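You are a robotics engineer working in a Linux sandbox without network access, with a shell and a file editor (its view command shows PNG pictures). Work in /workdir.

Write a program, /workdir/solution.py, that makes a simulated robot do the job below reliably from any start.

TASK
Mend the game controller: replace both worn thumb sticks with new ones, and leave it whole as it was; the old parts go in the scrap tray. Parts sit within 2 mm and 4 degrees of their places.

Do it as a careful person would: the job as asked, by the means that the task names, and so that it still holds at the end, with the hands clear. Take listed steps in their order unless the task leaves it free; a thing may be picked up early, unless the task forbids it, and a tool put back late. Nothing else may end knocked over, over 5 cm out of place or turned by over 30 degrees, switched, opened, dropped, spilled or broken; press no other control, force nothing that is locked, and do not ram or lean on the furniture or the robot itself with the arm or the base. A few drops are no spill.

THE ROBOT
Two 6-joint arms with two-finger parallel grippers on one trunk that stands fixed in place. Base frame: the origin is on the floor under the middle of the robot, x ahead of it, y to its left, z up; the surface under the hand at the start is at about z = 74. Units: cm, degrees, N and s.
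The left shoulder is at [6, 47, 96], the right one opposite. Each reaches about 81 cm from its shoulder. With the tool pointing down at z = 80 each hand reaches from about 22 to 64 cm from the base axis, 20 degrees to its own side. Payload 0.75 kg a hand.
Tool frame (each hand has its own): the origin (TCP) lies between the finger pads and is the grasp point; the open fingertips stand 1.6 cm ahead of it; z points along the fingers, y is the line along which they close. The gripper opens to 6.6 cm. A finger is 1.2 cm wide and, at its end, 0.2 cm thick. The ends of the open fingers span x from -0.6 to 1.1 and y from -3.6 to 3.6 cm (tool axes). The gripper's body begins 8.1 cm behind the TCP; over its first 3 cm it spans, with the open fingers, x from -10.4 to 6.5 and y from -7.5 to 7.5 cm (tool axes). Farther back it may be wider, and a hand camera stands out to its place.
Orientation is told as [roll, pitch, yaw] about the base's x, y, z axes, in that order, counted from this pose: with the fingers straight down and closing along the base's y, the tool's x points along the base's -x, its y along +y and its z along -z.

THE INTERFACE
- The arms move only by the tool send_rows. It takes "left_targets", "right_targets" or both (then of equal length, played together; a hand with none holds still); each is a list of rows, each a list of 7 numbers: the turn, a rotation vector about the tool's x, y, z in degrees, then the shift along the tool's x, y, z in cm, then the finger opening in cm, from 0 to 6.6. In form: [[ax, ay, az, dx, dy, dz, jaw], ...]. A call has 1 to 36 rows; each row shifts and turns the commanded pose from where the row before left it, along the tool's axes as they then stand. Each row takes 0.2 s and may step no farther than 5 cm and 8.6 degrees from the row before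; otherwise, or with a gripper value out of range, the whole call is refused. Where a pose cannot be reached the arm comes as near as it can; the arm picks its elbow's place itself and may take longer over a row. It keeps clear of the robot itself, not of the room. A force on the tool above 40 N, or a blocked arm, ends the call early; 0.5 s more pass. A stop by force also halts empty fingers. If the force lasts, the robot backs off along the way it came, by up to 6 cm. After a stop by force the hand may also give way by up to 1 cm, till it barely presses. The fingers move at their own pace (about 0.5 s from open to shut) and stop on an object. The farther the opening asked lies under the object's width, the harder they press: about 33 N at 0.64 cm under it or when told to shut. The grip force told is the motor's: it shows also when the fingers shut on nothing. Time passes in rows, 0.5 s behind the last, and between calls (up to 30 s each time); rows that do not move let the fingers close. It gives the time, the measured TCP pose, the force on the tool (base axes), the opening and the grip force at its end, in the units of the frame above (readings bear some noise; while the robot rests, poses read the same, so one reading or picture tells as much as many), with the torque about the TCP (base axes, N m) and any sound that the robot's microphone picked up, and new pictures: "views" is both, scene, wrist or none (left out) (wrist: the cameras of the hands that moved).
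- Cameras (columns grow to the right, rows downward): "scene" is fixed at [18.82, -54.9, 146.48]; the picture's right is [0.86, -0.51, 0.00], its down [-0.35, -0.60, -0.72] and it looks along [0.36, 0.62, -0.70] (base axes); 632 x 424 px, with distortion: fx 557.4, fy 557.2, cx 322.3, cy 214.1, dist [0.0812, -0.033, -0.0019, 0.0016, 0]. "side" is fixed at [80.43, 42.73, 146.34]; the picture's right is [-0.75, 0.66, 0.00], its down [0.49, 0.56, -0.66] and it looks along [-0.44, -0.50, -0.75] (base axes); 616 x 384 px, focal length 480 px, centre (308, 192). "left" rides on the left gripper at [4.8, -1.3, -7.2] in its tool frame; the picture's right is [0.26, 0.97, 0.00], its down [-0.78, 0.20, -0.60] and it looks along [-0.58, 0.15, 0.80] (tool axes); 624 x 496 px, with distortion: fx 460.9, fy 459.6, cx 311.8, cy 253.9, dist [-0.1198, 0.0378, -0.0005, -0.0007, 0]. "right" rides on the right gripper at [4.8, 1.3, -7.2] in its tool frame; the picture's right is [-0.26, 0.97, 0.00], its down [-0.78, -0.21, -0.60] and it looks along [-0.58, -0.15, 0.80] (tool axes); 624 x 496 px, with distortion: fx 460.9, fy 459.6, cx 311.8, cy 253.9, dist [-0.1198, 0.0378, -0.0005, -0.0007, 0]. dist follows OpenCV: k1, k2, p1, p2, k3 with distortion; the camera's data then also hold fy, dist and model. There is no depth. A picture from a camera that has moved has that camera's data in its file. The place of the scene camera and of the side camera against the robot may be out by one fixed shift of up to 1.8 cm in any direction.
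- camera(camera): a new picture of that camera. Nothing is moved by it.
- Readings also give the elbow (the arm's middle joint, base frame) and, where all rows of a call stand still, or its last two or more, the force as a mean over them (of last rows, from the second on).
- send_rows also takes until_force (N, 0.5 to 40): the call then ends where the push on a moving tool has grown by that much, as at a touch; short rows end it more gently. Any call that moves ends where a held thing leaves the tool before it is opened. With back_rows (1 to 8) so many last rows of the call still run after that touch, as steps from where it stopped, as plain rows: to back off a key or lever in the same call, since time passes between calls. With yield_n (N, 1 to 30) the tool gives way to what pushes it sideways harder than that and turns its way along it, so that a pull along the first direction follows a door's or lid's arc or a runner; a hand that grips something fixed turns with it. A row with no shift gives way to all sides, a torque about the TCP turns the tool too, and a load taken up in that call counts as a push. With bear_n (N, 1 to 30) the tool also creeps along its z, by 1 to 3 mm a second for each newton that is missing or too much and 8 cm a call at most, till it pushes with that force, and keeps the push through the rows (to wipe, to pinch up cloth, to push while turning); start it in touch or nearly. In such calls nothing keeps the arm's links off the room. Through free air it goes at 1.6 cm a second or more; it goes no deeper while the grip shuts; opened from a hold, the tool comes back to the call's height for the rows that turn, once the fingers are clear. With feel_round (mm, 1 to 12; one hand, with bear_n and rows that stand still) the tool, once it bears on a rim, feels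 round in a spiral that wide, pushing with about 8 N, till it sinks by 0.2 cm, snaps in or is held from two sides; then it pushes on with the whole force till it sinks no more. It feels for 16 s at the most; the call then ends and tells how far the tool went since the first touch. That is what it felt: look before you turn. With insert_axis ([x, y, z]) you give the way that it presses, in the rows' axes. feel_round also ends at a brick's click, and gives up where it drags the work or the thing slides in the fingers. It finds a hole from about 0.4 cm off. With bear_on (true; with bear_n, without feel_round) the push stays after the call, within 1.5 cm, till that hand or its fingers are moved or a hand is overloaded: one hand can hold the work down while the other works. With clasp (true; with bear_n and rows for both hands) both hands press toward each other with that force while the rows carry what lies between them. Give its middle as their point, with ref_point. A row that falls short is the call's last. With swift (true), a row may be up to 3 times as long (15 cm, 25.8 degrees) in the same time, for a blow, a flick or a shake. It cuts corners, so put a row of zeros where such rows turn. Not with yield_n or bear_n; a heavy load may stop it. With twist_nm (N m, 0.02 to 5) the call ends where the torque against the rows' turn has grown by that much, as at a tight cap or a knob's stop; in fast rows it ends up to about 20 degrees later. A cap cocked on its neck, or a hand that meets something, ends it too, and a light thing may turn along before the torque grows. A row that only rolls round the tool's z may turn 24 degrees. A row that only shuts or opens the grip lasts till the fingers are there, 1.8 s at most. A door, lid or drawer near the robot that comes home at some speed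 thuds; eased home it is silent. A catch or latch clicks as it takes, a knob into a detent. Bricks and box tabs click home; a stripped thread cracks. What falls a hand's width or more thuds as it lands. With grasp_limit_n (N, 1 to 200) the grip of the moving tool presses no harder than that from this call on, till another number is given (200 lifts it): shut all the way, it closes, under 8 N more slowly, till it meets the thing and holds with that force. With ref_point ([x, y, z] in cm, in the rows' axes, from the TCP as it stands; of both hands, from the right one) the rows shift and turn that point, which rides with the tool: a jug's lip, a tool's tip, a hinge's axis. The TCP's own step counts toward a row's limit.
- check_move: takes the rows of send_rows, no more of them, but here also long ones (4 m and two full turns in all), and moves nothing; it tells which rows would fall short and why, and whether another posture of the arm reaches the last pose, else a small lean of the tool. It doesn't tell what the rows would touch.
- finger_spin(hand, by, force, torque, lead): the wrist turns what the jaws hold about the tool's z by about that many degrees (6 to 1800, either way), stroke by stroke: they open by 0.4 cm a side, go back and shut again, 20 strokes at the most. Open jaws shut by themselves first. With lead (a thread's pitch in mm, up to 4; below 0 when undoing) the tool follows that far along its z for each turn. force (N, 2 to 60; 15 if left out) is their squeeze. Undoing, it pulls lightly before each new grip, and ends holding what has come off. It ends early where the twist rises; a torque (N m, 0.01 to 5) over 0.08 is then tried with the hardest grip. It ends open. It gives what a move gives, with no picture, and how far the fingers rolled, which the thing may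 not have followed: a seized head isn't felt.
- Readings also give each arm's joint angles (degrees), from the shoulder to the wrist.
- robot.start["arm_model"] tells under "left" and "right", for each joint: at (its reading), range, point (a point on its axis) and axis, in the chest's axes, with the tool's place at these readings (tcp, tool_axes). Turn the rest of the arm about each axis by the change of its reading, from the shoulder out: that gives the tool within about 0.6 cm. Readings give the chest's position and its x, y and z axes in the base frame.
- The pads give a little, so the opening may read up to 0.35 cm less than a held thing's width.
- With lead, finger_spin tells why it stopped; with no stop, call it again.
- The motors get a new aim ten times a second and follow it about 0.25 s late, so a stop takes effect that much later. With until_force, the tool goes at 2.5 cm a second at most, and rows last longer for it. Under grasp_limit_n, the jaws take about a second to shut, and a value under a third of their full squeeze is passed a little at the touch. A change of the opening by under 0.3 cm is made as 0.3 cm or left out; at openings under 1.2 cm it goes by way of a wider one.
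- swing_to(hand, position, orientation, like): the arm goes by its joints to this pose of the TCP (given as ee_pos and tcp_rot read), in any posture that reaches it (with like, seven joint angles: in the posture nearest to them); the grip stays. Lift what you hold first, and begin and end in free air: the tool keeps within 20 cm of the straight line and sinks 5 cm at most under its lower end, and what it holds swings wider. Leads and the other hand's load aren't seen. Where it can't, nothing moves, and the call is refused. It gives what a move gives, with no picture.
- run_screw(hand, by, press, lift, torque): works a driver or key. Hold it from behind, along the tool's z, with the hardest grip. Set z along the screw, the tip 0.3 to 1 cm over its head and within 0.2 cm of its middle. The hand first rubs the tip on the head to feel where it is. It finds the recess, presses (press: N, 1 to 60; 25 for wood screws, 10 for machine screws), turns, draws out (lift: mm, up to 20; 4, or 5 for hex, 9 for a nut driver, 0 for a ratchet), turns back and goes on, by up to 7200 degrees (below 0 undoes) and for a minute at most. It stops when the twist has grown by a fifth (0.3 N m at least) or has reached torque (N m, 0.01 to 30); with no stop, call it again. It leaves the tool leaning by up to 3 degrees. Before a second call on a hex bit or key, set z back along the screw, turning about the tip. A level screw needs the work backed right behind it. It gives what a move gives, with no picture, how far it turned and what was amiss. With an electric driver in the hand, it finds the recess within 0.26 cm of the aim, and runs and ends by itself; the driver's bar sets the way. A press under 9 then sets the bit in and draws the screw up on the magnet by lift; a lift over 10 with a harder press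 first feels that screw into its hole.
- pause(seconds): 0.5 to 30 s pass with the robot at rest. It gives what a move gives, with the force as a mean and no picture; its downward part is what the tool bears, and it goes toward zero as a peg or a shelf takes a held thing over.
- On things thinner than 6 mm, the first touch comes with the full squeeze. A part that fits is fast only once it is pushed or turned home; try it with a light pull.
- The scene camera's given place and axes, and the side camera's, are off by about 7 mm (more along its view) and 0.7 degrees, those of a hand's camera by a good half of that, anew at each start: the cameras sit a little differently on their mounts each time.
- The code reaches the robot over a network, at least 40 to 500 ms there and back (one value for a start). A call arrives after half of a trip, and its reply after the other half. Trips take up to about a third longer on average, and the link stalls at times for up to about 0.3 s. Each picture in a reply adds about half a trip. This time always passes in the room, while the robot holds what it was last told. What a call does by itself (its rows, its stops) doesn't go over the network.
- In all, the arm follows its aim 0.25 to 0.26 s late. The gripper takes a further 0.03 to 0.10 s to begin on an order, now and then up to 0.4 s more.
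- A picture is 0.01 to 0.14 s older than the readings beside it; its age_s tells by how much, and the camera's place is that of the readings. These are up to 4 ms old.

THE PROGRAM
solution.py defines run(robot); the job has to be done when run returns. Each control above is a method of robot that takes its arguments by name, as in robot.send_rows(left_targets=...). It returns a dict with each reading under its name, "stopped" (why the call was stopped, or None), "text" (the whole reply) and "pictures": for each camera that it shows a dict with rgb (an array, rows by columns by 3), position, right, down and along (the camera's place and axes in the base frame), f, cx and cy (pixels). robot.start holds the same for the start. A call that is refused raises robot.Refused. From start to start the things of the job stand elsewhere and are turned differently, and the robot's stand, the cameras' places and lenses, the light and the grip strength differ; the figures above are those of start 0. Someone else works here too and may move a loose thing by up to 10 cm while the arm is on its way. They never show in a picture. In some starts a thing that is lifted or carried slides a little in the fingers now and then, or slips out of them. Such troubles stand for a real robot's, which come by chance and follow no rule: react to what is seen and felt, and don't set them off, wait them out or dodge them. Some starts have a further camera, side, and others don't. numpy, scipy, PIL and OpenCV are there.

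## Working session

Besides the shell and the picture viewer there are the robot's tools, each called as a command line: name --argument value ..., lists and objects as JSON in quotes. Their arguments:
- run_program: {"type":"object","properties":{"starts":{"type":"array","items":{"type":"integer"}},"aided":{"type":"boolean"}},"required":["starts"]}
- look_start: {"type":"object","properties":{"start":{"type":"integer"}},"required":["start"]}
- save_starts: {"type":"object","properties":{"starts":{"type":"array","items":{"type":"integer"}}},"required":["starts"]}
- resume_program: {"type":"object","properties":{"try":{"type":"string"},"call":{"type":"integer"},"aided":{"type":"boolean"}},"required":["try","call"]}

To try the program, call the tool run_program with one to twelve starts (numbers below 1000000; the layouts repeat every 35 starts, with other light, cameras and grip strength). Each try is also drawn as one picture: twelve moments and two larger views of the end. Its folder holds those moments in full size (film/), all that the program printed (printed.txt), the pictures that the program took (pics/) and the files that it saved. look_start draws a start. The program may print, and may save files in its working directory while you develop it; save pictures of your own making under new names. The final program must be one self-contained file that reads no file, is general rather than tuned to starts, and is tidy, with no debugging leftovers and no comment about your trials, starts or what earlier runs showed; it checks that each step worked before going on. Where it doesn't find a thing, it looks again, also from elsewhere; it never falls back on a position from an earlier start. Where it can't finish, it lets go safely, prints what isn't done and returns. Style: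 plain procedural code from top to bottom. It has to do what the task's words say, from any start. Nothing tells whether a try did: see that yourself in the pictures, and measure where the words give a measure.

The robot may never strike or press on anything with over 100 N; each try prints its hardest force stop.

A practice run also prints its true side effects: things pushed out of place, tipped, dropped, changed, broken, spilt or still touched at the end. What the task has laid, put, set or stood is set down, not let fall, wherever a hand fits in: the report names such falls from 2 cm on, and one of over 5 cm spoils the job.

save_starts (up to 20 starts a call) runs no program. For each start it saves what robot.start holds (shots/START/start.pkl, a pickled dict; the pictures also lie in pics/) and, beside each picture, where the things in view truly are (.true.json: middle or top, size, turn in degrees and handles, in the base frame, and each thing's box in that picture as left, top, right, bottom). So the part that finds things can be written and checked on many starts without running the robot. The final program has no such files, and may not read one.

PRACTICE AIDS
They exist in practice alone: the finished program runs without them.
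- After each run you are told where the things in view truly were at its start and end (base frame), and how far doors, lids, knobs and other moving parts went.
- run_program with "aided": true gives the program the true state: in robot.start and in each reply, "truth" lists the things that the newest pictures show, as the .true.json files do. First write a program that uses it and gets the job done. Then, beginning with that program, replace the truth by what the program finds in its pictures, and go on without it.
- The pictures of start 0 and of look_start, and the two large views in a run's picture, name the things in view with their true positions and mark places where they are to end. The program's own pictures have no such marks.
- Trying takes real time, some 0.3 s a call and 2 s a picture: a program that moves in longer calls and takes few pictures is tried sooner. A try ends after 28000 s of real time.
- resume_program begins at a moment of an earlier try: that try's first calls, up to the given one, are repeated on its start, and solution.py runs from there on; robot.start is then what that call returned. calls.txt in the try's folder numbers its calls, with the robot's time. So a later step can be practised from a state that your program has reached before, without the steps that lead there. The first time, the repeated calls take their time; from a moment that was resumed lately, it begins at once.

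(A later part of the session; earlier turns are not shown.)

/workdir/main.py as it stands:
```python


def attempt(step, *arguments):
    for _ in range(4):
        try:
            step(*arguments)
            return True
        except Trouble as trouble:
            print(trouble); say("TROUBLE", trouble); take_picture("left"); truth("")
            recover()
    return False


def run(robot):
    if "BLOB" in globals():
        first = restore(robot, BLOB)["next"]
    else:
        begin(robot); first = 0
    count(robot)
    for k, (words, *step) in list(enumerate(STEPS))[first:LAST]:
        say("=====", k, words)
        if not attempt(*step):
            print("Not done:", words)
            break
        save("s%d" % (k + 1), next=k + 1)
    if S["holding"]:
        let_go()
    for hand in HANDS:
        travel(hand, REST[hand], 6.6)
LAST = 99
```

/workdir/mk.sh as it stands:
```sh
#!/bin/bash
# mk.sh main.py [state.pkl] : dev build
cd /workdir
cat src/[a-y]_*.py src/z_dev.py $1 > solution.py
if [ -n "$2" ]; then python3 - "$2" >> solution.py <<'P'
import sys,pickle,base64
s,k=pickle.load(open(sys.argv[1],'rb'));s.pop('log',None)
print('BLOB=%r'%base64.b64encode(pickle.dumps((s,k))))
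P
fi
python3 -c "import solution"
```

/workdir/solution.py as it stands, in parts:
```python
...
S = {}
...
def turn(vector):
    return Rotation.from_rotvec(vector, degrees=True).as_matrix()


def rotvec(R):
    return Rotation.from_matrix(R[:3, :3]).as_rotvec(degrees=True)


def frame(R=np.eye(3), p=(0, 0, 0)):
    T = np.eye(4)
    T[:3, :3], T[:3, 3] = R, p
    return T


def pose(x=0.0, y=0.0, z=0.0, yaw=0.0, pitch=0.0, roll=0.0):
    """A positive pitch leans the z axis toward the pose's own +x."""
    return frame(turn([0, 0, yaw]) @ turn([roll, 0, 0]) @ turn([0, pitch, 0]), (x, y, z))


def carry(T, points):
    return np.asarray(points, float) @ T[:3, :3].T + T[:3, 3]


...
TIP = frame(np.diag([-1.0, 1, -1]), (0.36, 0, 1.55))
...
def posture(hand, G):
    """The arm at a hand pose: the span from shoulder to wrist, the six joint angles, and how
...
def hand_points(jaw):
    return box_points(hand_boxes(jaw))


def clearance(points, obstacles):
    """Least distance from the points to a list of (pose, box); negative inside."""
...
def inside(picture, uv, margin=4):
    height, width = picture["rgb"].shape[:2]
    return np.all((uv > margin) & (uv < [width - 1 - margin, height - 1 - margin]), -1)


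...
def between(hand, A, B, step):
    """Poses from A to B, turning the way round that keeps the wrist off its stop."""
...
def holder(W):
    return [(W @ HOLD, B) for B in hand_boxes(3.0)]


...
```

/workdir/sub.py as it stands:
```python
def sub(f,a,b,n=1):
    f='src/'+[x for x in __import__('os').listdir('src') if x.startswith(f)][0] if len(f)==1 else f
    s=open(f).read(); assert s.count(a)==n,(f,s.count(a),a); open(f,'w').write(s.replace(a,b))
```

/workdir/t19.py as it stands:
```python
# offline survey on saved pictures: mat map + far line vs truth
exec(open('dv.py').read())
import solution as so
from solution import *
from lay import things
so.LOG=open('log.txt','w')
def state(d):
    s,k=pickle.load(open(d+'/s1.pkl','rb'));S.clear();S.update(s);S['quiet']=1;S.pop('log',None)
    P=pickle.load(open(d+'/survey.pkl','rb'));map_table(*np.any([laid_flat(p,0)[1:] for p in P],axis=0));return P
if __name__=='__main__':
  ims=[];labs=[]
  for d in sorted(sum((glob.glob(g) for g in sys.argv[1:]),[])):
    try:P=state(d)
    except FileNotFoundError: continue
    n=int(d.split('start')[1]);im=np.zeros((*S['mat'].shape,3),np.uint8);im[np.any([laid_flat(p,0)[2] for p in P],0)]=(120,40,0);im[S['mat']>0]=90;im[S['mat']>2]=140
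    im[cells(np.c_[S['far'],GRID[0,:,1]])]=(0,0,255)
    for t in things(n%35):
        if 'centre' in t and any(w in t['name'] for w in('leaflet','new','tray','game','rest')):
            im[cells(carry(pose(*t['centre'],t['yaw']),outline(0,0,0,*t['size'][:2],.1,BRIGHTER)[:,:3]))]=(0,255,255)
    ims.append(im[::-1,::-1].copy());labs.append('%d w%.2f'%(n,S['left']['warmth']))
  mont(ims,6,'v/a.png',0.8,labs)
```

```bash
cd /workdir && cat src/g_act.py
```

```text
# ---------------------------------------------------------------- finding things

SWEEP = {"left": [(44, 30), (44, 18), (44, 6), (44, -8), (61, -2), (63, 14), (63, 30), (32, 24), (32, 6)],
         "right": [(40, -8), (55, -8), (50, -22)]}


def viewpoint(hand, x, y):
    """A pose high over the table from which the hand's camera sees the place x, y beside the fingers."""
    side = 1 if hand == "left" else -1
    aim = np.array([x, y + 6 * side]) - SHOULDER[hand][:2]
    place = aim * min(1, 53 / norm(aim))
    return frame(turn(lean_to(np.r_[place - aim, 60])) @ pose(yaw=80 * side, pitch=32)[:3, :3],
                 (*(SHOULDER[hand][:2] + place), TABLE + 28))


def view_from_above(hand, x, y):
    use(hand)
    travel(hand, viewpoint(hand, x, y), 6.6)
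    return take_picture(hand)


def search(name):
    """Find a thing on the table: where it was last, then all over the mat."""
    kind, last = kind_of(name), S["lying"].get(name)
    views = [(hand, *place) for hand in (HANDS[::-1] if kind == "tray" else HANDS) for place in SWEEP[hand]]
    if last is not None:
        views.sort(key=lambda view: norm(last[:2, 3] - view[1:]) + 20 * (view[0] == "right" and S["holding"]))
        views.insert(0, (views[0][0], *last[:2, 3]))
    taken = [T for other, T in S["lying"].items() if other != name and kind_of(other) == kind]
    taken += [S["lying"]["controller"] @ SEAT[other] for other in S["fitted"] if kind_of(other) == kind != "controller"]
    for view in views:
        found = [T for T in sightings(view_from_above(*view), kind) if all(apart(T, other) > 3 for other in taken)]
        if found:
            T = found[0] if last is None else min(found, key=lambda T: apart(T, last))
            flipped = kind == "retainer" and twisted(T, last) > 90
            S["lying"][name] = level(T, TABLE) @ pose(yaw=180 * flipped)
            return
    raise Trouble(f"the {name} was not found")


def survey():
    """Find the tray, the controller and the new sticks, and map the free mat."""
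    right, left = ([view_from_above(hand, *place) for place in SWEEP[hand][:7]] for hand in HANDS[::-1])
    for name, pictures in (("controller", right), ("tray", right), ("controller", left)):
        found = [(apart(T, eye_of(picture)), T) for picture in pictures for T in sightings(picture, name)]
        if found:
            S["lying"][name] = level(min(found, key=lambda f: f[0])[1], TABLE)
    sticks = []
    for seen in sorted((sightings(picture, "new") for picture in left), key=len, reverse=True):
        sticks += [T for T in seen if all(apart(T, other) > 4.5 for other in sticks)]
    S["lying"].update(zip(NEW, (level(T, TABLE) for T in sticks)))
    for name in ("controller", "tray", *NEW):
        if name not in S["lying"]:
            search(name)
    S["home"] = S["lying"]["controller"]
    map_table(*np.any([laid_flat(picture, 0)[1:] for picture in right + left], axis=0))
    dump(right + left)  #DEV


def see(picture, name, guess, reach=0.4, twist=0, hiding=()):
    """Where a part is, be it on the table or in the controller. Gives None if it is not near the guess."""
    kind, others = kind_of(name), list(hiding)
    if name == "controller" or name in S["fitted"]:
        W = guess @ inv(SEAT[name])
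        others += [(kind_of(other), W @ SEAT[other]) for other in S["fitted"] - {"plate", kind}]
        if kind != "retainer" and "plate" not in S["fitted"]:
            W = look(picture, "board", W, reach, twist, others=others)
            return None if W is None else W @ SEAT[name]
    return look(picture, kind, guess, reach, twist, others=others)


def find(hand, name, guess, reach=0.4, twist=0):
    """Look at a part that must be near the guess, and keep its place."""
    T = see(take_picture(hand), name, guess, reach, twist)
    if T is None:
        S["missed"] = "controller" if name in S["fitted"] else name
        raise Trouble(f"the {name} is not where it was")
    if name in S["fitted"]:
        S["lying"]["controller"] = T @ inv(SEAT[name])
    else:
        S["lying"][name] = T
    return T


# ---------------------------------------------------------------- handling things

def overhead(hand, G):
    """The upright pose high above G and nearer the shoulder, with the wrist turned as it is at G."""
    reach = G[:2, 3] - SHOULDER[hand][:2]
    T = pose(*SHOULDER[hand][:2] + reach * min(1, 43 / norm(reach)), TABLE + 24, yaw_of(G))
    return T @ pose(yaw=posture(hand, T)[1][5] - posture(hand, G)[1][5])


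def travel(hand, G, jaw):
    """Take the empty hand to G: straight across if there is room, else by way of the open air."""
    A, B = (raised(T, max(0, TABLE + 6.5 - T[2, 3])) for T in (where(hand), G))
    obstacles = solids() + (holder(S["lying"]["controller"]) if S["holding"] and hand == "left" else [])
    routes = [A, B], [A, overhead(hand, A), overhead(hand, B), B]
    direct, round_about = (min(ease(hand, T, jaw, obstacles, 0.7) for ends in zip(route, route[1:])
                               for T in between(hand, *ends, 3)) for route in routes)
    S[hand]["jaw"] = jaw
    if "stopped" in move(hand, *routes[int(direct < min(0, round_about - 0.2))], G, step=3.5):
        raise Trouble(f"the {hand} hand was stopped on its way")


def use(hand):
    """Clear the way for one hand."""
    other = HANDS[hand == "left"]
    if hand == "right" and S["holding"]:
        let_go()
    if not (other == "right" and S["holding"]) and apart(where(other), REST[other]) > 3:
        travel(other, REST[other], 6.6)


def hold():
    """The right hand grips a handle and presses the controller onto the table."""
    if S["holding"]:
        if push("right") < 10:
            shove("right", 18 - push("right"))
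        return
    use("right")
    W = S["lying"]["controller"]
    travel("right", W @ pose(5, -7, 10, 105, -15, 5), 5.5)
    W = find("right", "controller", W, 2.5, 8)
    for back in (4, 1.5):
        move("right", W @ HOLD @ pose(z=back), step=1.5)
        W = find("right", "controller", W, 0.8)
    for _ in range(2):
        move("right", W @ HOLD, step=0.5)
    S["holding"] = True
    set_jaw("right", 0)
    if abs(opening("right") - 3.0) > 0.4:
        raise Trouble("the handle was not gripped")
    shove("right", 18)
    inspect(2.5)


def let_go():
    S["holding"] = False
    shove("right", 1 - push("right"))
    set_jaw("right", 5.5)
    move("right", where("right") @ pose(z=3), raised(where("right") @ pose(z=3), 4), step=1)


def inspect(reach=0.4):
    """Look at the controller from where the work on it is done."""
    W = S["lying"]["controller"]
    travel("left", W @ pose(0, 0, 6.5, 180, 20), S["left"]["jaw"])
    return find("left", "controller", W, reach, 8 if reach > 1 else 0)


def come_to(hand, G, tolerance):
    """Come down to G, and again till the hand is close enough to it."""
    for _ in range(4):
        approach(hand, G, -0.8)
        miss = gap(where(hand), G)[3:]
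        if max(norm(miss[:2]), abs(miss[2])) < tolerance or miss[2] < -1:
            break
    if norm(miss) > 3 * tolerance:
        raise Trouble(f"the {hand} hand does not get to its part")


def grasp(hand, name, grip):
    """Close on a part. Gives the part's pose in the hand."""
    _, jaw, width = GRIP[kind_of(name)]
    T = S["lying"].get(name)
    if name in S["fitted"]:
        T, jaw = S["lying"]["controller"] @ SEAT[name], min(jaw, width + 1.5)
    travel(hand, raised(T @ grip, 5), jaw)
    T = find(hand, name, T, 1.6, 4)
    come_to(hand, raised(T @ grip, 2.2), 0.4)
    T = find(hand, name, T)
    come_to(hand, T @ grip, 0.17)
    set_jaw(hand, 0)
    say("   GRASPED", name, opening(hand), show(inv(T) @ where(hand)))  #DEV
    if abs(opening(hand) - width) > 0.2:
        raise Trouble(f"the {name} was not gripped")
    S[hand]["load"] = name
    seen = see(take_picture(hand), name, T)
    return inv(where(hand)) @ (T if seen is None else seen)


def check_load(hand, held):
    """Make sure that the part is still between the fingers."""
    name = S[hand]["load"]
    if abs(opening(hand) - GRIP[kind_of(name)][2]) > 0.35:
        S[hand]["load"] = None
        if name not in S["fitted"]:
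            S["lying"][name], S["missed"] = level(where(hand) @ held, TABLE), name
        raise Trouble(f"the {name} slipped out of the fingers")


def in_hand(picture, held):
    """Measure again how the part sits in the fingers."""
    hand = picture["hand"]
    check_load(hand, held)
    T = look(picture, kind_of(S[hand]["load"]), where(hand) @ held, 0, held=True)
    return held if T is None else inv(where(hand)) @ T


def carry_over(hand, held, target):
    """Lift the held part, no higher than the things on its way need, and take it over the target."""
    name = S[hand]["load"]
    start, floor = where(hand) @ held, S["lying"].get(name, S["lying"]["controller"])[2, 3]
    points, obstacles = box_points(SOLID[kind_of(name)]), solids(name)
    for height in (1.5, 3.8, 4.8):
        ends = [raised(T, max(0, floor + height - T[2, 3])) @ inv(held) for T in (start, target)]
        if min(clearance(carry(G @ held, points), obstacles) for G in [ends[0], *between(hand, *ends, 1)]) > (2 if height < 2 else 0.8):
            break
    heard = move(hand, ends[0], step=0.8) + move(hand, ends[1], step=2)
    check_load(hand, held)
    if "stopped" in heard:
        raise Trouble(f"the {hand} hand was stopped while it carried the {name}")


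def lower(hand):
    """Go down till the held part bears, then take the weight off it."""
    for _ in range(14):
        z = where(hand)[2, 3]
        slide(hand, -0.5)
        short = where(hand)[2, 3] - z + 0.5
        if short > 0.3:
            slide(hand, short)
            return


def release(hand):
    S[hand]["load"] = None
    set_jaw(hand, float(np.clip(opening(hand) + 1.5, 3.2, 6.6)))
    move(hand, raised(where(hand), 4.5), step=0.8)


def set_down(hand, held, spot):
    """Put the held part on the spot below it, let go, and see that it lies there."""
    name = S[hand]["load"]
    held = in_hand(take_picture(hand), held)
    move(hand, raised(spot, 1.5) @ inv(held), raised(spot, 1.0) @ inv(held), step=0.5)
    check_load(hand, held)
    lower(hand)
    T = where(hand) @ held
    S["lying"][name] = level(T, T[2, 3])
    release(hand)
    find(hand, name, S["lying"][name])


def shift(name, spots):
    """Carry a lying part to the first of the spots that suits."""
    plan, value = plan_shift(name, spots)
    if plan is None:
        raise Trouble(f"there is no room for the {name}")
    hand, grip, spot = plan
    say("SHIFT", name, hand, show(grip), show(S["lying"][name]), "->", show(spot), value)  #DEV
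    use(hand)
    held = grasp(hand, name, grip)
    spot = level(spot, S["lying"][name][2, 3])
    carry_over(hand, held, spot)
    set_down(hand, held, spot)
```

```bash
cd /workdir && cat src/h_job.py src/z_dev.py
```

```text
# ---------------------------------------------------------------- taking the controller apart

# How far a part rises from its seat before it meets the sticks' caps, and its room round them.
GATE = {"plate": (0.97, 0.11), "retainer": (1.33, 0.06)}


def pop(held):
    """Pull a gripped part harder, a little at a time, till its catches let go."""
    start = where("left")
    heard = move("left", raised(start, 0.2), step=0.1, touching=True)
    for _ in range(16):
        check_load("left", held)
        if "pop" in heard or where("left")[2, 3] - start[2, 3] > 1.2:
            say("   POP", _, gap(start, where("left"))[3:], heard)  #DEV
            return
        heard = slide("left", 0.25)
    raise Trouble(f"the {S['left']['load']} does not come loose")


def stir(radius):
    """Circle the fingertips ever wider by turning the hand about its wrist."""
    aim = S["left"]["aim"]
    wrist = carry(aim, (0.36, 0, 21.55))
    turns = [turn(np.degrees((0.1 + radius * t) / 21.55) * np.array([np.cos(20 * t), np.sin(20 * t), 0])) for t in np.linspace(0, 1, 32)]
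    send("left", [frame(R, wrist - R @ wrist) @ aim for R in turns] + [aim] * 2)


def cap_view(picture, T):
    x, y = np.mgrid[-1:1:60j, -1:1:60j]
    points = carry(inv(eye_of(picture)) @ T, np.stack([x, y, 0 * x + 2.39], -1))
    return sample(log_image(picture), project(picture, points)).mean(2)


def caps_stayed(before, after, W, lift):
    """Whether both caps look as they did in their seats, rather than lifted with the part."""
    for name in WORN:
        pattern = cap_view(before, W @ SEAT[name])[12:-12, 12:-12]
        seated, lifted = (cv2.matchTemplate(cap_view(after, raised(W @ SEAT[name], dz)), pattern, cv2.TM_CCOEFF_NORMED).max()
                          for dz in (0, lift))
        say("   CAP", name, seated, lifted)  #DEV
        if lifted > seated:
            return False
    return True


def thread_up(name, held):
    """Lift the loosened plate or retainer past the caps, which only just fit its openings."""
    gate, room = GATE[name]
    W = S["lying"]["controller"]
    move("left", raised(W @ SEAT[name], 0.5) @ inv(held), step=0.3, touching=True)
    for attempt in range(20):
        before = take_picture("left")
        held = in_hand(before, held)
        seen = look(before, "caps on " + name, W, 0.2)
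        W = W if seen is None else seen
        off = inv(W @ SEAT[name]) @ where("left") @ held
        say("   UP", attempt, show(off), seen is None)  #DEV
        if attempt and max(abs(off[0, 3]), abs(off[1, 3]) + 2.3 * abs(off[1, 0])) < room * (1 + attempt / 5):
            slide("left", gate + 0.5 - off[2, 3])
            for radius in (0.2, 0.3):
                say("   TRY", show(inv(W @ SEAT[name]) @ where("left") @ held))  #DEV
                if (inv(W @ SEAT[name]) @ where("left") @ held)[2, 3] < gate + 0.2:
                    stir(radius)
            lift = (inv(W @ SEAT[name]) @ where("left") @ held)[2, 3] - gate
            if lift > 0.2:
                slide("left", 0.9 - lift)
                after = take_picture("left")
                lift = (inv(W @ SEAT[name]) @ where("left") @ held)[2, 3] - gate
                say("   PASS", lift); truth("worn", "game")  #DEV
                if lift > 0.5 and caps_stayed(before, after, W, lift):
                    slide("left", 3.0 - gate - lift)
                    return in_hand(take_picture("left"), held)
        approach("left", raised(W @ SEAT[name], gate - 0.22) @ inv(held), gate / 2)
    raise Trouble(f"the {name} does not pass the caps")


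def take_off(name):
    """Pull a part off the controller and lay it on the mat."""
    if name not in S["fitted"]:
        return
    hold()
    W, grip = S["lying"]["controller"], fitting_grip(name)
    obstacles = solids("controller") + holder(W)
    near = W @ (pose(0, -14) if name in WORN else pose(-16, 0))
    spots = free_spots(name, near, yaw_of(W) + np.array([0, -30, 15, -60, -85]), solids() + holder(W))
    spot, value = choose(spots, lambda T: carrying_ease("left", name, grip, W @ SEAT[name], T, obstacles))
    say("PARK", name, show(spot), value)  #DEV
    if spot is None:
        raise Trouble(f"there is no room for the {name}")
    held = grasp("left", name, grip)
    pop(held)
    if name in GATE:
        held = thread_up(name, held)
    S["fitted"].remove(name)
    carry_over("left", held, spot)
    set_down("left", held, spot)


# ---------------------------------------------------------------- putting it together

def lay_ready(name, W, kept):
    """See that a new stick is out of the way and lies so that the left hand can fit it."""
    T = S["lying"][name]
    if clearance(carry(T, box_points(STICK)), kept) < 2 or plan_fitting(name, T, W)[1] < 0:
        spots = free_spots(name, T, yaw_of(W) + np.array([0, 180, -30, 150]), solids(name) + kept)
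        shift(name, (spot for spot in spots if plan_fitting(name, spot, W)[1] >= 0.5))


def press_in(name, held, seat):
    """Line the held part up over its seat, feel it in and press till it snaps."""
    W = S["lying"]["controller"]
    hover = {"plate": 1.9, "retainer": 2.1, "new": 0.45}[kind_of(name)]
    for attempt in range(7):
        picture = take_picture("left")
        held = in_hand(picture, held)
        seen = None if name == "plate" else see(picture, "controller", W, hiding=[(kind_of(name), where("left") @ held)])
        W = W if seen is None else seen
        off = inv(W @ seat) @ where("left") @ held
        say("   OFF", show(off))  #DEV
        if attempt and abs(off[:2, 3]).max() < 0.06:
            break
        approach("left", raised(W @ seat, hover) @ inv(held), -0.8)
    S["lying"]["controller"] = W
    heard = slide("left", -off[2, 3] - 0.3)
    say("   DOWN", show(inv(W @ seat) @ where("left") @ held), heard)  #DEV
    for _ in range(3):
        if "snap" in heard:
            break
        heard = feel(10, 3)
        held = in_hand(take_picture("left"), held)
        off = inv(W @ seat) @ where("left") @ held
        say("   FELT", show(off), heard[-60:]); truth("face", "retain", "new", "game")  #DEV
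        if off[2, 3] < 0.5:
            break
    pushes = 0
    while pushes < 9 and push("left") < 32 and "snap" not in heard:
        pushes += 1
        heard = shove("left", 4)
        say("   PUSH", show(inv(W @ seat) @ where("left") @ held), S["reply"]["left_contact_force"], heard)  #DEV
    held = in_hand(take_picture("left"), held); say("   HOME", show(inv(W @ seat) @ where("left") @ held)); truth("face", "retain", "new", "game")  #DEV
    shove("left", 2 - push("left"))
    return "snap" in heard


def put_on(name):
    """Fetch a part from the mat and snap it into the controller."""
    if name in S["fitted"]:
        return
    W = S["lying"]["controller"]
    if name in NEW:
        lay_ready(name, W, holder(W))
    hold()
    W = S["lying"]["controller"]
    (grip, seat), value = plan_fitting(name, S["lying"][name], W)
    say("FIT", name, show(grip), value)  #DEV
    held = grasp("left", name, grip)
    carry_over("left", held, W @ seat)
    for _ in range(3):
        if press_in(name, held, seat):
            break
    else:
        raise Trouble(f"the {name} does not snap in")
    S["fitted"].add(name)
    del S["lying"][name]
    release("left")
    inspect()


# ---------------------------------------------------------------- the job

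def begin(robot):
    """Set up the state, and measure each hand's camera against its fingers."""
    S.update(robot=robot, left={}, right={}, lying={}, fitted={"plate", "retainer", *WORN}, holding=False,
             far=np.full(GRID.shape[1], 50.0))
    note(robot.start)
    for hand in HANDS:
        arm = S[hand]
        arm.update(aim=read(hand), jaw=6.6, tilt=np.eye(3), side=np.zeros(6), sag=np.zeros(6), miss=np.zeros(6), play=PLAY)
    for hand in HANDS:
        S[hand]["eye"], quality = find_fingers(take_picture(hand))
        for place in SWEEP[hand][:3]:
            if quality < 0.7:
                S[hand]["eye"], quality = find_fingers(view_from_above(hand, *place))


def arrange():
    """Lay the new sticks ready, and the controller where both hands can get at it."""
    start, W = S["lying"]["controller"], plan_work()
    if W is None:
        raise Trouble("there is no room to work on the controller")
    say("WORK", show(start), "->", show(W), work_ease(W))  #DEV
    way = [moved(start, t * gap(start, W)) for t in np.linspace(0, 1, 5)]
    for name in NEW:
        lay_ready(name, W, holder(W) + [solid for T in way for solid in solids_of("controller", T)])
    if W is not start:
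        shift("controller", [W])


def tray_spots():
    tray = S["lying"]["tray"]
    for x, y in ((2.4, 2.4), (-2.4, -2.4), (2.4, -2.4), (-2.4, 2.4)):
        if all(apart(tray @ pose(x, y), S["lying"][name]) > 4 for name in WORN):
            yield from (level(tray @ pose(x, y, 0, yaw), tray[2, 3] + 0.4) for yaw in range(0, 360, 45))


def in_tray(name):
    return abs((inv(S["lying"]["tray"]) @ S["lying"][name])[:2, 3]).max() < 5.5


def scrap(name):
    """Set a worn stick down in the tray, handing it on across the mat if need be."""
    if in_tray(name):
        return
    if plan_shift(name, tray_spots())[1] < 0:
        shift(name, free_spots(name, pose(38, 0, TABLE), range(0, 360, 90), solids(name), HANDS))
    (hand, grip, spot), value = plan_shift(name, tray_spots())
    say("SCRAP", name, hand, show(grip), show(spot), value)  #DEV
    use(hand)
    tray = S["lying"]["tray"]
    held = grasp(hand, name, grip)
    carry_over(hand, held, spot)
    seen = find(hand, "tray", tray, 2.5, 4)
    spot = level(seen @ inv(tray) @ spot, seen[2, 3] + 0.4)
    carry_over(hand, held, spot)
    set_down(hand, held, spot)


def put_back():
    """Lay the controller where it was found."""
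    if S["holding"]:
        let_go()
    W = S["lying"]["controller"]
    if apart(W, S["home"]) > 2.5 or twisted(W, S["home"]) > 15:
        shift("controller", [S["home"]])


def recover():
    """After a mishap: set down what a hand still holds, let go, and look for what was missed."""
    for hand in HANDS:
        if S[hand].get("load"):
            lower(hand)
        if (hand == "left" or not S["holding"]) and where(hand)[2, 3] < TABLE + 8:
            release(hand)
    if "missed" in S:
        search(S.pop("missed"))


STEPS = [("find the parts", survey), ("make room for the work", arrange),
         *((f"take the {name} off", take_off, name) for name in ("plate", "retainer", *WORN)),
         *((f"put the {name} on", put_on, name) for name in (*NEW, "retainer", "plate")),
         *((f"put the {name} in the tray", scrap, name) for name in WORN), ("put the controller back", put_back)]


import pickle
np.set_printoptions(suppress=True, precision=2, linewidth=200)
LOG = open("log.txt", "a")
N = [0, 0]
def say(*a):
    print(*a, file=LOG, flush=True)
def show(T):
    return 'None' if T is None else '(%.2f %.2f %.2f | %.1f %.1f yaw %.1f)' % (*T[:3, 3], *lean_of(T)[:2], yaw_of(T))
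def trace(hand, r):
    extra = [l[:140] for l in r['text'].split('\n') if not l.startswith(('left_', 'right_', 'chest', 'time_s', 'left joints', 'right joints'))]
    g = gap(read(hand), S[hand]['aim'])
    say('  t=%.1f' % r['time_s'], hand[0], show(where(hand)), 'F', r[hand + '_contact_force'], 'jaw', r[hand + '_gripper_width'], 'lag', g[3:], *extra)
    S.setdefault('log', []).append(dict(h=hand, aim=S[hand]['aim'], r={k: v for k, v in r.items() if k != 'pictures'}))
def report(hand, G, heard):
    say('      miss', gap(G, where(hand))[3:], 'sag', S[hand]['sag'])
def shown(pic, kind, T, solids, own, fits):
    N[0] += 1; W = eye_of(pic) @ T
    say('  see#%d' % N[0], pic['hand'][0], kind, *['%d/%d' % f[1:] for f in fits], show(W), 'hand in it', show(inv(W) @ where(pic['hand'], pic['read'])))
    if S.get('quiet'): return
    im = pic['rgb'][:, :, ::-1].copy(); E = EDGES[kind]; E = E[showing(pic, T, E, [*solids, *((T, B) for B in own)])]
    if len(E):
        q, n, ok = nearest_edges(pic, T, E, 3); uv = project(pic, carry(T, E[:, :3])); ok &= norm(q - uv, axis=1) < 1.2
        for (u, v), g in zip(uv, ok): cv2.circle(im, (int(u * 8), int(v * 8)), 8, (0, 255, 0) if g else (0, 0, 255), -1, cv2.LINE_AA, 3)
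    cv2.imwrite('see%03d_%s.jpg' % (N[0], kind), im)
def truth(*names, r=None):
    for t in (r or S.get('truth', {})).get('truth', []):
        if any(n in t['name'] for n in names): say('   TRUTH', t['name'], t.get('centre'), t['yaw'], t.get('tilt'), t.get('foot_top_z'))
def true_poses(name, r=None):
    return [pose(*t['centre'][:2], t['foot_top_z'][0], t['yaw']) for t in (r or S['robot'].start)['truth'] if name in t['name'] and 'centre' in t]
def save(name, **k):
    say('SAVED', name, 't', S['reply']['time_s'])
    S['reply'] = {a: b for a, b in S['reply'].items() if a != 'pictures'}
    pickle.dump(({a: b for a, b in S.items() if a not in ('robot', 'truth')}, k), open(name + '.pkl', 'wb'))
def restore(robot, blob):
    import base64
    s, k = pickle.loads(base64.b64decode(blob)); S.update(s); S.update(robot=robot); return k
def count(robot): pass
def dump(pictures):
    for n, T in S['lying'].items(): say('LYING', n, show(T))
    pickle.dump([{k: v for k, v in p.items() if k != 'log'} for p in pictures], open('survey.pkl', 'wb'))
```

```bash
cd /workdir && cat src/b_vis.py src/e_look.py t20.py
```

```text
# ---------------------------------------------------------------- edge models
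# An edge point is a row: place (3), direction (3), colour weights (3), facing (1). Across
# the edge, from its left to its right seen from above, the weighted log colour rises.
# Facing 1 shows only where that wall faces the camera, -1 only where it does not.

BRIGHTER = np.ones(3) / 3


def outline(x, y, z, length, width, radius, colour, facing=0, step=0.2):
    rows = []
    a, b = length / 2 - radius, width / 2 - radius
    for k, (sx, sy) in enumerate(((1, 1), (-1, 1), (-1, -1), (1, -1))):
        n = round(radius * np.pi / 2 / step)
        for t in (k + (np.arange(n) + 0.5) / max(n, 1)) * np.pi / 2:
            rows.append([sx * a + radius * np.cos(t), sy * b + radius * np.sin(t), -np.sin(t), np.cos(t)])
        nx, ny = ((0, 1), (-1, 0), (0, -1), (1, 0))[k]
        half = b if nx else a
        n = round(2 * half / step)
        for t in ((np.arange(n) + 0.5) / max(n, 1) * 2 - 1) * half:
            rows.append([nx * length / 2 + abs(ny) * t, ny * width / 2 + abs(nx) * t, -ny, nx])
    return np.array([[x + u, y + v, z, du, dv, 0, *colour, facing] for u, v, du, dv in rows])


def circle(x, y, z, radius, colour, facing=0, step=0.2):
    return outline(x, y, z, 2 * radius, 2 * radius, radius, colour, facing, step)


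def segment(a, b, n):
    a, b = np.array(a, float), np.array(b, float)
    return np.array([[*(a + t * (b - a)), *((b - a) / norm(b - a)), *BRIGHTER, 0] for t in (np.arange(n) + 0.5) / n])


def finger_edges(jaw):
    g = jaw / 2
    one = np.r_[segment((-0.4, g, 0), (0.4, g, 0), 10),
                segment((0.545, g + 0.014, 0.15), (1.522, g + 0.282, 3), 24),
                segment((-0.905, g + 1.054, 2), (-0.514, g + 0.246, 0.1), 20)]
    return np.r_[one, one * [1, -1, 1, -1, 1, -1, 1, 1, 1, 1]]


# ---------------------------------------------------------------- pictures

def camera_pose(picture):
    u, _, v = np.linalg.svd(np.c_[picture["right"], picture["down"], picture["along"]])
    return frame(u @ v, picture["position"])


def project(picture, points):
    z = np.maximum(points[..., 2], 0.3)
    x, y = points[..., 0] / z, points[..., 1] / z
    k1, k2, p1, p2, k3 = picture.get("dist", np.zeros(5))
    r2 = np.minimum(x * x + y * y, 1.5)
    g = 1 + r2 * (k1 + r2 * (k2 + r2 * k3))
    u = x * g + 2 * p1 * x * y + p2 * (r2 + 2 * x * x)
    v = y * g + p1 * (r2 + 2 * y * y) + 2 * p2 * x * y
    return np.stack([picture["f"] * u + picture["cx"], picture.get("fy", picture["f"]) * v + picture["cy"]], -1)


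def sample(image, uv):
    uv = uv.astype(np.float32)
    return cv2.remap(image, uv[..., 0], uv[..., 1], cv2.INTER_LINEAR, borderMode=cv2.BORDER_REPLICATE)


def log_image(picture):
    if "log" not in picture:
        picture["log"] = np.log(cv2.GaussianBlur(picture["rgb"].astype(np.float32), (0, 0), 0.8) + 25)
    return picture["log"]


def inside(picture, uv, margin=4):
    height, width = picture["rgb"].shape[:2]
    return np.all((uv > margin) & (uv < [width - 1 - margin, height - 1 - margin]), -1)


def hidden(points, solids):
    """Which points (camera axes) lie behind one of the (pose, box) solids."""
    result = np.zeros(len(points), bool)
    for T, B in solids:
        eye = inv(T)[:3, 3]
        ray = carry(inv(T), points) - eye
        t = (B[:, None] - eye) / np.where(abs(ray) < 1e-9, 1e-9, ray)
        enter, leave = t.min(0).max(1), t.max(0).min(1)
        result |= (enter < leave) & (enter > 0) & (enter < 0.995) & (leave < 0.999)
    return result


def showing(picture, T, edges, solids):
    """The edge points that the camera can see, the part standing at T in its axes."""
    outward = np.c_[edges[:, 4], -edges[:, 3]]
    faces = np.sum((inv(T)[:2, 3] - edges[:, :2]) * outward, 1)
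    points = carry(T, edges[:, :3])
    return (faces * edges[:, 9] >= 0) & inside(picture, project(picture, points)) & ~hidden(points, solids)


def edge_pixels(picture, poses, edges):
    """Pixel and pixel direction of each edge point, for each of the poses."""
    points = np.einsum("kij,nj->kni", poses[:, :3, :3], edges[:, :3]) + poses[:, None, :3, 3]
    uv = project(picture, points)
    along = project(picture, points + 0.01 * np.einsum("kij,nj->kni", poses[:, :3, :3], edges[:, 3:6])) - uv
    return uv, along / (norm(along, axis=2, keepdims=True) + 1e-12)


def edge_scores(picture, poses, edges, blur):
    """How well the picture's gradients agree with the edges, for each of the poses."""
    image = cv2.GaussianBlur(log_image(picture), (0, 0), blur)
    uv, along = edge_pixels(picture, np.array(poses), edges)
    gx, gy = (np.einsum("knc,nc->kn", sample(cv2.Sobel(image, -1, *d, scale=blur / 8), uv), edges[:, 6:9])
              for d in ((1, 0), (0, 1)))
    across = gy * along[..., 0] - gx * along[..., 1]
    stray = abs(gx * along[..., 0] + gy * along[..., 1])
    return np.mean(np.clip((across - stray) / 0.1, -0.3, 1) * inside(picture, uv), 1)


def nearest_edges(picture, T, edges, radius):
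    """Search across each edge point. Gives the pixel found, the normal and whether it was found."""
    uv, along = (a[0] for a in edge_pixels(picture, T[None], edges))
    normal = np.c_[-along[:, 1], along[:, 0]]
    s = np.arange(-radius - 2, radius + 3.0)
    line = uv[:, None] + s[None, :, None] * normal[:, None]
    profile = sum(np.einsum("nsc,nc->ns", sample(log_image(picture), line + o * along[:, None]), edges[:, 6:9])
                  for o in (-1.2, 0, 1.2)) / 3
    slope = (profile[:, 2:] - profile[:, :-2]) / 2
    before, middle, after = slope[:, :-2], slope[:, 1:-1], slope[:, 2:]
    peak = (middle >= before) & (middle > after) & (middle > 0.02)
    worth = peak * np.sqrt(abs(middle)) * np.exp(-0.5 * (s[2:-2] / radius) ** 2)
    best = np.arange(len(edges)), worth.argmax(1)
    bend = np.minimum(before[best] - 2 * middle[best] + after[best], -1e-9)
    offset = s[2:-2][best[1]] + np.clip(0.5 * (before[best] - after[best]) / bend, -1, 1)
    return uv + offset[:, None] * normal, normal, worth.max(1) > 0


def fit(picture, T, edges, solids=(), own=(), radii=(10, 6, 4, 3), spread=(8, 8, 8, 3, 3, 3)):
    """Refine a part's pose in camera axes. Gives the pose, the points that fit and the points in view."""
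    start, prior, good, count = T, np.diag(1 / np.array(spread, float) ** 2), 0, 0
    steps = [frame(turn(d[:3]), d[3:]) for d in 1e-4 * np.eye(6)]
    for radius in radii:
        seen = edges[showing(picture, T, edges, [*solids, *((T, B) for B in own)])]
        count = len(seen)
        if count < 8:
            return T, 0, count
        pixel, normal, found = nearest_edges(picture, T, seen, radius)
        for scale in np.maximum(radius / np.arange(1, 5), 0.6):
            miss = [np.sum((project(picture, carry(T @ D, seen[:, :3])) - pixel) * normal, 1)
                    for D in (np.eye(4), *steps)]
            J = (np.array(miss[1:]) - miss[0]).T / 1e-4
            weight = found / (1 + (miss[0] / scale) ** 2) ** 2
            pull = prior @ gap(np.eye(4), inv(start) @ T)
            d = -np.linalg.solve(J.T @ (J * weight[:, None]) + prior, J.T @ (weight * miss[0]) + pull)
            T = T @ frame(turn(d[:3]), d[3:])
        good = int(np.sum(found & (abs(miss[0]) < 1.2)))
    return T, good, count


# ---------------------------------------------------------------- looking

CELL = 0.25
GRID = np.stack(np.meshgrid(np.arange(14, 84, CELL), np.arange(-44, 52, CELL), TABLE, indexing="ij"), -1)[:, :, 0]


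def take_picture(hand):
    reply = S["robot"].camera(camera=hand)
    S["truth"] = reply  #DEV
    return dict(reply["pictures"][hand], hand=hand, read=read(hand), jaw=opening(hand))


def eye_of(picture):
    return where(picture["hand"], picture["read"]) @ S[picture["hand"]]["eye"]


def find_fingers(picture):
    """Measure where a hand's camera truly sits, from the fingers in its picture."""
    T, edges = inv(camera_pose(picture)) @ picture["read"], finger_edges(picture["jaw"])
    grid = np.arange(-1.2, 1.21, 0.15)
    poses = [T @ frame(p=(x, y, z)) for x in grid for y in grid for z in grid]
    T = poses[edge_scores(picture, poses, edges[::3], 3.5).argmax()]
    T, good, count = fit(picture, T, edges, radii=(10, 6, 3, 3), spread=(0.17, 0.17, 0.17, 1, 1, 1))
    say("FINGERS", good, count, inv(T)[:3, 3])  #DEV
    return inv(T), good / max(count, 1)


def locate(picture, kind, guess, reach=0.0, twist=0, turns=(0,), others=(), held=False):
    """Find a part within reach and twist of the guess, or of one of its turns. others are the
    (kind, pose) that may hide it. A large part that lies level also shows the hand's true tilt."""
    arm, eye = S[picture["hand"]], eye_of(picture)
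    edges, own = EDGES[kind], OWN.get(kind, ())
    solids = [(inv(arm["eye"]), B) for B in finger_boxes(picture["jaw"])]
    solids += [(inv(eye) @ T, B) for other, T in others for B in SOLID[other]]
    large = kind in ("controller", "plate", "board", "tray")
    spread = (0.1, 0.1, 2, 1, 1, 0.03) if "caps" in kind else (4, 4, 8, 3, 3, 1) if held or large else (0.5, 0.5, 8, 3, 3, 1)
    fits = []
    for T in (inv(eye) @ guess @ pose(yaw=a) for a in turns):
        seen = edges[showing(picture, T, edges, [*solids, *((T, B) for B in own)])]
        if reach and len(seen) >= 30:
            grid = np.linspace(-reach, reach, 2 * int(reach / 0.2) + 1)
            shifts = np.array([frame(p=(x, y, 0)) for x in grid for y in grid])
            poses = np.concatenate([T @ shifts @ pose(yaw=a) for a in np.arange(-twist, twist + 1, 4)])
            T = poses[edge_scores(picture, poses, seen[::len(seen) // 80 + 1], 3).argmax()]
        fits.append(fit(picture, T, edges, solids, own, spread=spread))
    T, good, count = max(fits, key=lambda f: f[1] / max(f[2], 50))
    shown(picture, kind, T, solids, own, fits)  #DEV
    if good < max(30, 0.55 * count):
        return None
    if large and not held and good > 140 and norm(lean_of(eye @ T)) < 8:
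        arm["tilt"] = turn(-lean_of(eye @ T) * min(1, 22 / norm(T[:3, 3]))) @ arm["tilt"]
    return eye_of(picture) @ T


def look(picture, kind, guess, reach=0.4, twist=0, **options):
    """Find a part near the guess, searching wider if need be. Gives None if it is not there."""
    T = locate(picture, kind, guess, reach, twist, **options)
    return locate(picture, kind, guess, reach + 1.4, twist + 8, **options) if T is None else T


def laid_flat(picture, z):
    """The picture on the grid at height z: its log colour against the mat's, where it shows the mat,
    and where the blue mat beside it. The mat is the warmest wide patch that this camera has seen."""
    uv = project(picture, carry(inv(eye_of(picture)), GRID + (0, 0, z)))
    colour, visible = sample(log_image(picture), uv), inside(picture, uv)
    red, blue = colour[..., 0] - colour[..., 1], colour[..., 2] - colour[..., 1]
    plain, arm = visible & (abs(red + blue) < 0.15) & (colour[..., 1] > 4.5), S[picture["hand"]]
    counts, warmths = np.histogram((red - blue)[plain], np.arange(0, 0.62, 0.02))
    peaks = (counts > 600) & (counts >= np.roll(counts, 1)) & (counts >= np.roll(counts, -1))
    arm["warmth"] = np.max(warmths[:-1][peaks] + 0.01, initial=arm.get("warmth", 0.12))
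    brown = plain & (abs(red - blue - arm["warmth"]) < 0.08)
    if brown.sum() < 200:
        return 0 * colour, brown, brown
    colour = (colour - np.median(colour[brown], axis=0)) * visible[..., None]
    lit = colour[..., 1] > -0.55
    return colour, brown & lit & (np.ptp(colour, axis=2) < 0.07), lit & (colour[..., 2] - colour[..., 0] > 0.7)


def sightings(picture, kind):
    """All parts of a kind that the picture shows lying on the table."""
    weights, z, least, most, turns = PATCH[kind]
    colour, mat, blue_mat = laid_flat(picture, z)
    ground, tried, found = mat | blue_mat, [], []
    for threshold in np.arange(0.1, 0.6, 0.06):
        mask = (colour @ weights > threshold).astype(np.uint8)
        for contour in cv2.findContours(mask, cv2.RETR_LIST, cv2.CHAIN_APPROX_SIMPLE)[0]:
            middle, sides, angle = cv2.minAreaRect(contour[:, :, ::-1].copy())
            size = np.sort(sides) * CELL
            guess = pose(*GRID[0, 0, :2] + np.array(middle) * CELL, TABLE, angle + 90 * (sides[0] < sides[1]))
            if np.any(size < least) or np.any(size > most) or any(apart(guess, T) < 1 for T in tried):
                continue
            tried.append(guess)
            ring = carry(guess, outline(0, 0, 0, *size[::-1] + 3, 1, BRIGHTER)[:, :3])
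            if ground[cells(ring)].mean() > 0.3:
                T = locate(picture, kind, guess, 0.8, 44 if 90 in turns else 4, turns)
                if T is not None and all(apart(T, other) > 2 for other in found):
                    found.append(T)
    return found


def cells(points):
    return tuple(np.clip(np.round((points[:, :2] - GRID[0, 0, :2]) / CELL), 0, np.array(GRID.shape[:2]) - 1).astype(int).T)
# offline dry run of the planner: t20.py [-v] run dirs
from t19 import *
import time
V='-v' in sys.argv
log=[];J={}
def slack(h,G):
    sp,a,_=posture(h,frame(S[h]['tilt'].T@G[:3,:3],G[:3,3]))
    v=dict(span=60.6-sp,j1=(-8.8-a[1])/2.5,j3=(130-abs(a[3]))/8,j4=a[4]/8,j4h=(126-a[4])/5,j5=(175-abs(a[5]))/8);k=min(v,key=v.get);return v[k],k
def put(h,G): S[h]['read']=S[h]['aim']=frame(S[h]['tilt'].T@G[:3,:3],G[:3,3])
def fmove(h,*path,step=0,touching=False):
    G=where(h)
    if not S[h].get('load') and J[h]!=3.0: J[h]=S[h]['jaw'] or J[h]
    for t in path:
        way=between(h,G,t,2)
        for G in way:
            v,k=slack(h,G);pts=carry(G,hand_points(round(J[h],1)))
            c=min((clearance(carry(inv(L),pts)@turn([28.8,0,0]).T,[(np.eye(4),box(-19,19,0,1,0,30))]) for L in LEAF),default=9)
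            o=HANDS[h=='left'];c2=clearance(pts,[(where(o),B) for B in hand_boxes(3)])
            for key,val in ((k,v),('leaf',c),('arm',c2)):
                if val<0.8 and val<WORST.get((STEP,h,key),9): WORST[STEP,h,key]=val
        ROWS[0]+=len(way)
        if len(way)>35 and G[2,3]<90: WORST[STEP,h,'long']=len(way)
    put(h,G);return ''
def fjaw(h,j):
    S[h]['jaw']=j;J[h]=j
    if j==0: J[h]=3.0 if S['holding'] and h=='right' else GRIP[kind_of(LASTN[0])][2]
def ffind(h,n,g,*a):
    LASTN[0]=n
    if n not in S['fitted']: S['lying'][n]=g
    return g
def fsay(*a):
    if V and a[0] in('WORK','SHIFT','PARK','FIT','SCRAP'): print('     ',*[round(x,1) if isinstance(x,float) else x for x in a])
    if a[0]=='SHIFT': log.append(a[1]+':'+a[2][0])
    if a[0] in('WORK','SHIFT','PARK','FIT','SCRAP') and a[-1]<0: log.append('!%s %s %.1f'%(a[0],a[1] if a[0]!='WORK' else '',a[-1]))
def fthread(n,held): put('left',raised(where('left'),3));return held
def fpress(n,held,seat): put('left',S['lying']['controller']@seat@inv(held));return True
for k,f in dict(move=fmove,approach=lambda h,G,s:fmove(h,G),find=ffind,see=lambda p,n,g,*a,**k:g,in_hand=lambda p,h:h,take_picture=lambda h:None,pop=lambda h:0,thread_up=fthread,press_in=fpress,
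    lower=lambda h:put(h,raised(where(h),-1)),set_jaw=fjaw,opening=lambda h:J[h],shove=lambda *a:'',push=lambda h:18,say=fsay,
    show=lambda T:'None' if T is None else '(%.0f %.0f y%.0f p%.0f)'%(T[0,3],T[1,3],yaw_of(T),norm(lean_of(T)))).items(): setattr(so,k,f)
for d in sorted(sum((glob.glob(g) for g in sys.argv[1:] if g!='-v'),[]),key=lambda d:int(d.split('start')[1])):
    try:state(d)
    except FileNotFoundError: continue
    n=int(d.split('start')[1]);J.update(left=6.6,right=6.6);log.clear();WORST={};ROWS=[0];LASTN=[0];t0=time.time()
    LEAF=[pose(*t['centre'][:2],74,t['yaw'])@pose(0,-t['size'][1]/2) for t in things(n%35) if 'leaflet' in t['name']]
    LEAF=[L@frame(turn([-57.6,0,0]))@frame(turn([57.6,0,0])) for L in LEAF]
    try:
        for STEP,(w,f,*a) in enumerate(STEPS):
            if STEP: f(*a)
    except Trouble as e: log.append('TROUBLE %s'%e)
    print(n,'%.0fs'%(time.time()-t0),ROWS,*log,*['[%d %s %s %.1f]'%(k[0],k[1][0],k[2],v) for k,v in WORST.items()])
```

```bash
cd /workdir && cat sub.py t19.py && python3 - <<'E'
from sub import sub
sub('a','''from numpy.linalg import inv, norm
from scipy.spatial.transform import Rotation
''','''from numpy.linalg import inv, norm
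''')
sub('a','''    return Rotation.from_rotvec(vector, degrees=True).as_matrix()''','''    return cv2.Rodrigues(np.radians(np.array(vector, float)))[0]''')
sub('a','''    return Rotation.from_matrix(R[:3, :3]).as_rotvec(degrees=True)''','''    return np.degrees(cv2.Rodrigues(R[:3, :3])[0][:, 0])''')
sub('a','''    axis = np.cross([0, 0, 1], v)
''','''    axis = np.array([-v[1], v[0], 0])
''')
sub('a','''    side = np.cross(up, out)
''','''    side = np.array([-out[1], out[0], 0])
''')
sub('a','''    R = np.c_[np.cross(side, forearm), side, forearm].T @ G[:3, :3] @ TIP[:3, :3]''','''    R = np.array([forearm[2] * out - (forearm @ out) * up, side, forearm]) @ G[:3, :3] @ TIP[:3, :3]''')
sub('a','''    up, out = np.array([0, 0, 1.0]), np.r_[v[:2], 0] / norm(v[:2])''','''    up, out = np.array([0, 0, 1.0]), v * (1, 1, 0) / norm(v[:2])''')
sub('a','''    """Least distance from the points to a list of (pose, box); negative inside."""
    least = 99.0
    for T, B in obstacles:
        d = abs(carry(inv(T), points) - B.mean(0)) - (B[1] - B[0]) / 2
        least = min(least, np.min(norm(np.maximum(d, 0), axis=1) + np.minimum(d.max(1), 0)))
    return least''','''    """Least distance, up to 4, from the points to a list of (pose, box); negative inside."""
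    least, points = 4.0, points.T.copy()
    for T, B in obstacles:
        local = T[:3, :3].T @ (points - T[:3, 3:])
        d = np.maximum(B[0, :, None] - local, local - B[1, :, None])
        if d.max(0).min() < least:
            least = min(least, np.min(norm(np.maximum(d, 0), axis=0) + np.minimum(d.max(0), 0)))
    return least''')
sub('d','''        R = Rotation.from_euler("xyz", reply[hand + "_tcp_rot"], degrees=True).as_matrix()
        S[hand]["read"] = frame(R @ TIP[:3, :3], reply[hand + "_ee_pos"]) @ TIP''','''        roll, pitch, yaw = (turn(v) for v in np.diag(reply[hand + "_tcp_rot"]))
        S[hand]["read"] = frame(yaw @ pitch @ roll @ TIP[:3, :3], reply[hand + "_ee_pos"]) @ TIP''')
sub('f','max(0, 1 - n / 150)','max(0, 0.5 - n / 200)')
E
./mk.sh main.py && python3 - <<'E'
import solution as so, numpy as np, timeit
from scipy.spatial.transform import Rotation as Ro
rs=np.random.default_rng(0);w=0
for k in range(20000):
    v=rs.normal(size=3);v*=rs.choice([1e-3,1e-2,1,90,179.9,179.999,180])/np.linalg.norm(v)
    R=Ro.from_rotvec(v,degrees=True).as_matrix();T=so.frame(R)
    w=max(w,abs(so.turn(so.rotvec(T))-R).max(),abs(so.turn(v)-R).max())
print(w,len(so.hand_points(3.0)))
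G=so.pose(40,10,80,70,20)
for s in ("so.posture('left',G)","so.clearance(so.carry(G,so.hand_points(3.0)),so.holder(so.pose(40,0,74,-100)))","so.between('left',G,so.pose(50,30,80,0,20),3)"):
    print(s,timeit.timeit(s,globals=globals(),number=200)/200*1e3,'ms')
E
timeout 300 python3 -u t20.py -v 'runs/027_*'
```

```text
def sub(f,a,b,n=1):
    f='src/'+[x for x in __import__('os').listdir('src') if x.startswith(f)][0] if len(f)==1 else f
    s=open(f).read(); assert s.count(a)==n,(f,s.count(a),a); open(f,'w').write(s.replace(a,b))
# offline survey on saved pictures: mat map + far line vs truth
exec(open('dv.py').read())
import solution as so
from solution import *
from lay import things
so.LOG=open('log.txt','w')
def state(d):
    s,k=pickle.load(open(d+'/s1.pkl','rb'));S.clear();S.update(s);S['quiet']=1;S.pop('log',None)
    P=pickle.load(open(d+'/survey.pkl','rb'));map_table(*np.any([laid_flat(p,0)[1:] for p in P],axis=0));return P
if __name__=='__main__':
  ims=[];labs=[]
  for d in sorted(sum((glob.glob(g) for g in sys.argv[1:]),[])):
    try:P=state(d)
    except FileNotFoundError: continue
    n=int(d.split('start')[1]);im=np.zeros((*S['mat'].shape,3),np.uint8);im[np.any([laid_flat(p,0)[2] for p in P],0)]=(120,40,0);im[S['mat']>0]=90;im[S['mat']>2]=140
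    im[cells(np.c_[S['far'],GRID[0,:,1]])]=(0,0,255)
    for t in things(n%35):
        if 'centre' in t and any(w in t['name'] for w in('leaflet','new','tray','game','rest')):
            im[cells(carry(pose(*t['centre'],t['yaw']),outline(0,0,0,*t['size'][:2],.1,BRIGHTER)[:,:3]))]=(0,255,255)
    ims.append(im[::-1,::-1].copy());labs.append('%d w%.2f'%(n,S['left']['warmth']))
  mont(ims,6,'v/a.png',0.8,labs)
1.959434843545882e-08 722
so.posture('left',G) 0.08741682500840398 ms
so.clearance(so.carry(G,so.hand_points(3.0)),so.holder(so.pose(40,0,74,-100))) 0.3452853250018961 ms
so.between('left',G,so.pose(50,30,80,0,20),3) 2.5622838100025547 ms
      WORK (40 6 y-101 p0) -> (40 6 y-101 p0) 1.0
      PARK plate (42 22 y-161 p0) 1.1
      PARK retainer (41 30 y-161 p0) 0.7
      PARK worn 1 (26 12 y-101 p0) 0.4
      PARK worn 2 (26 18 y-101 p0) 0.5
      FIT new 1 (0 0 y-0 p20) 0.9
      FIT new 2 (0 0 y-0 p20) 3.0
      FIT retainer (0 0 y180 p20) 0.7
      FIT plate (0 0 y180 p20) 1.1
      SCRAP worn 1 right (0 0 y-60 p20) (51 -14 y-180 p0) 0.2
      SHIFT worn 2 left (0 0 y90 p20) (26 18 y-101 p0) -> (38 -5 y0 p0) 0.5
      SCRAP worn 2 right (0 0 y-30 p20) (47 -10 y-45 p0) 0.0
1 5s [612] worn 2:l [4 l arm 0.4]
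```

```bash
cd /workdir && python3 - <<'E'
from sub import sub
sub('h','else pose(-16, 0))','else pose(-18, 0))')
E
./mk.sh main.py && ls runs | tail -20 && timeout 550 python3 -u t20.py 'runs/028_*'
```

```text
026_start143
026_start43
026_start46
026_start48
026_start59
026_start90
026_start95
027_start1
028_start0
028_start13
028_start15
028_start19
028_start21
028_start23
028_start25
028_start26
028_start3
028_start31
028_start6
028_start8
0 13s [841] new 1:l controller:l worn 1:r !SCRAP worn 1 -0.0 worn 2:l !SCRAP worn 2 -0.0 controller:l [11 r long 46.0]
3 8s [674] controller:l worn 1:l !SCRAP worn 1 -0.4 worn 2:l !SCRAP worn 2 -0.5 controller:l
6 15s [695] controller:l worn 1:l !SHIFT worn 1 -1.1 controller:l [2 r j1 -0.2] [4 l arm 0.6] [10 l arm -1.1] [10 r arm -1.1]
8 5s [609] controller:l controller:l [4 l arm 0.6]
13 144s [1005] new 1:l new 2:l controller:l worn 1:l !SHIFT worn 1 -0.3 worn 2:l controller:l [2 r span -1.9] [10 l arm -0.6] [10 r arm -0.4] [11 r long 41.0]
15 9s [830] new 2:r controller:l controller:l
19 83s [889] new 1:l new 2:l controller:l worn 1:l worn 2:l controller:l [1 l long 37.0] [2 r span -2.3] [2 r j1 -0.8] [6 l arm 0.5] [10 l arm -3.1] [10 r arm -0.1] [11 r long 44.0]
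21 7s [791] controller:r worn 1:l !SHIFT worn 1 -2.0 !SCRAP worn 1 -0.4 worn 2:l !SCRAP worn 2 -0.4 controller:r [10 l arm -2.5] [10 r arm -1.5] [10 r long 41.0] [11 r long 44.0]
23 32s [829] new 2:r controller:l controller:l [1 r long 47.0] [12 l long 37.0]
25 66s [978] new 1:l new 2:l controller:l worn 1:l !SHIFT worn 1 -1.2 !SCRAP worn 1 -0.5 worn 2:l !SCRAP worn 2 -0.4 controller:l [2 r j1 -0.2] [4 l arm 0.6] [10 l arm -3.1] [10 r arm -1.4] [11 r long 46.0] [12 r span 0.1]
31 7s [721] controller:l worn 2:l controller:l [2 r span 0.1] [4 l arm 0.2] [5 l arm 0.4] [11 r long 44.0]
```

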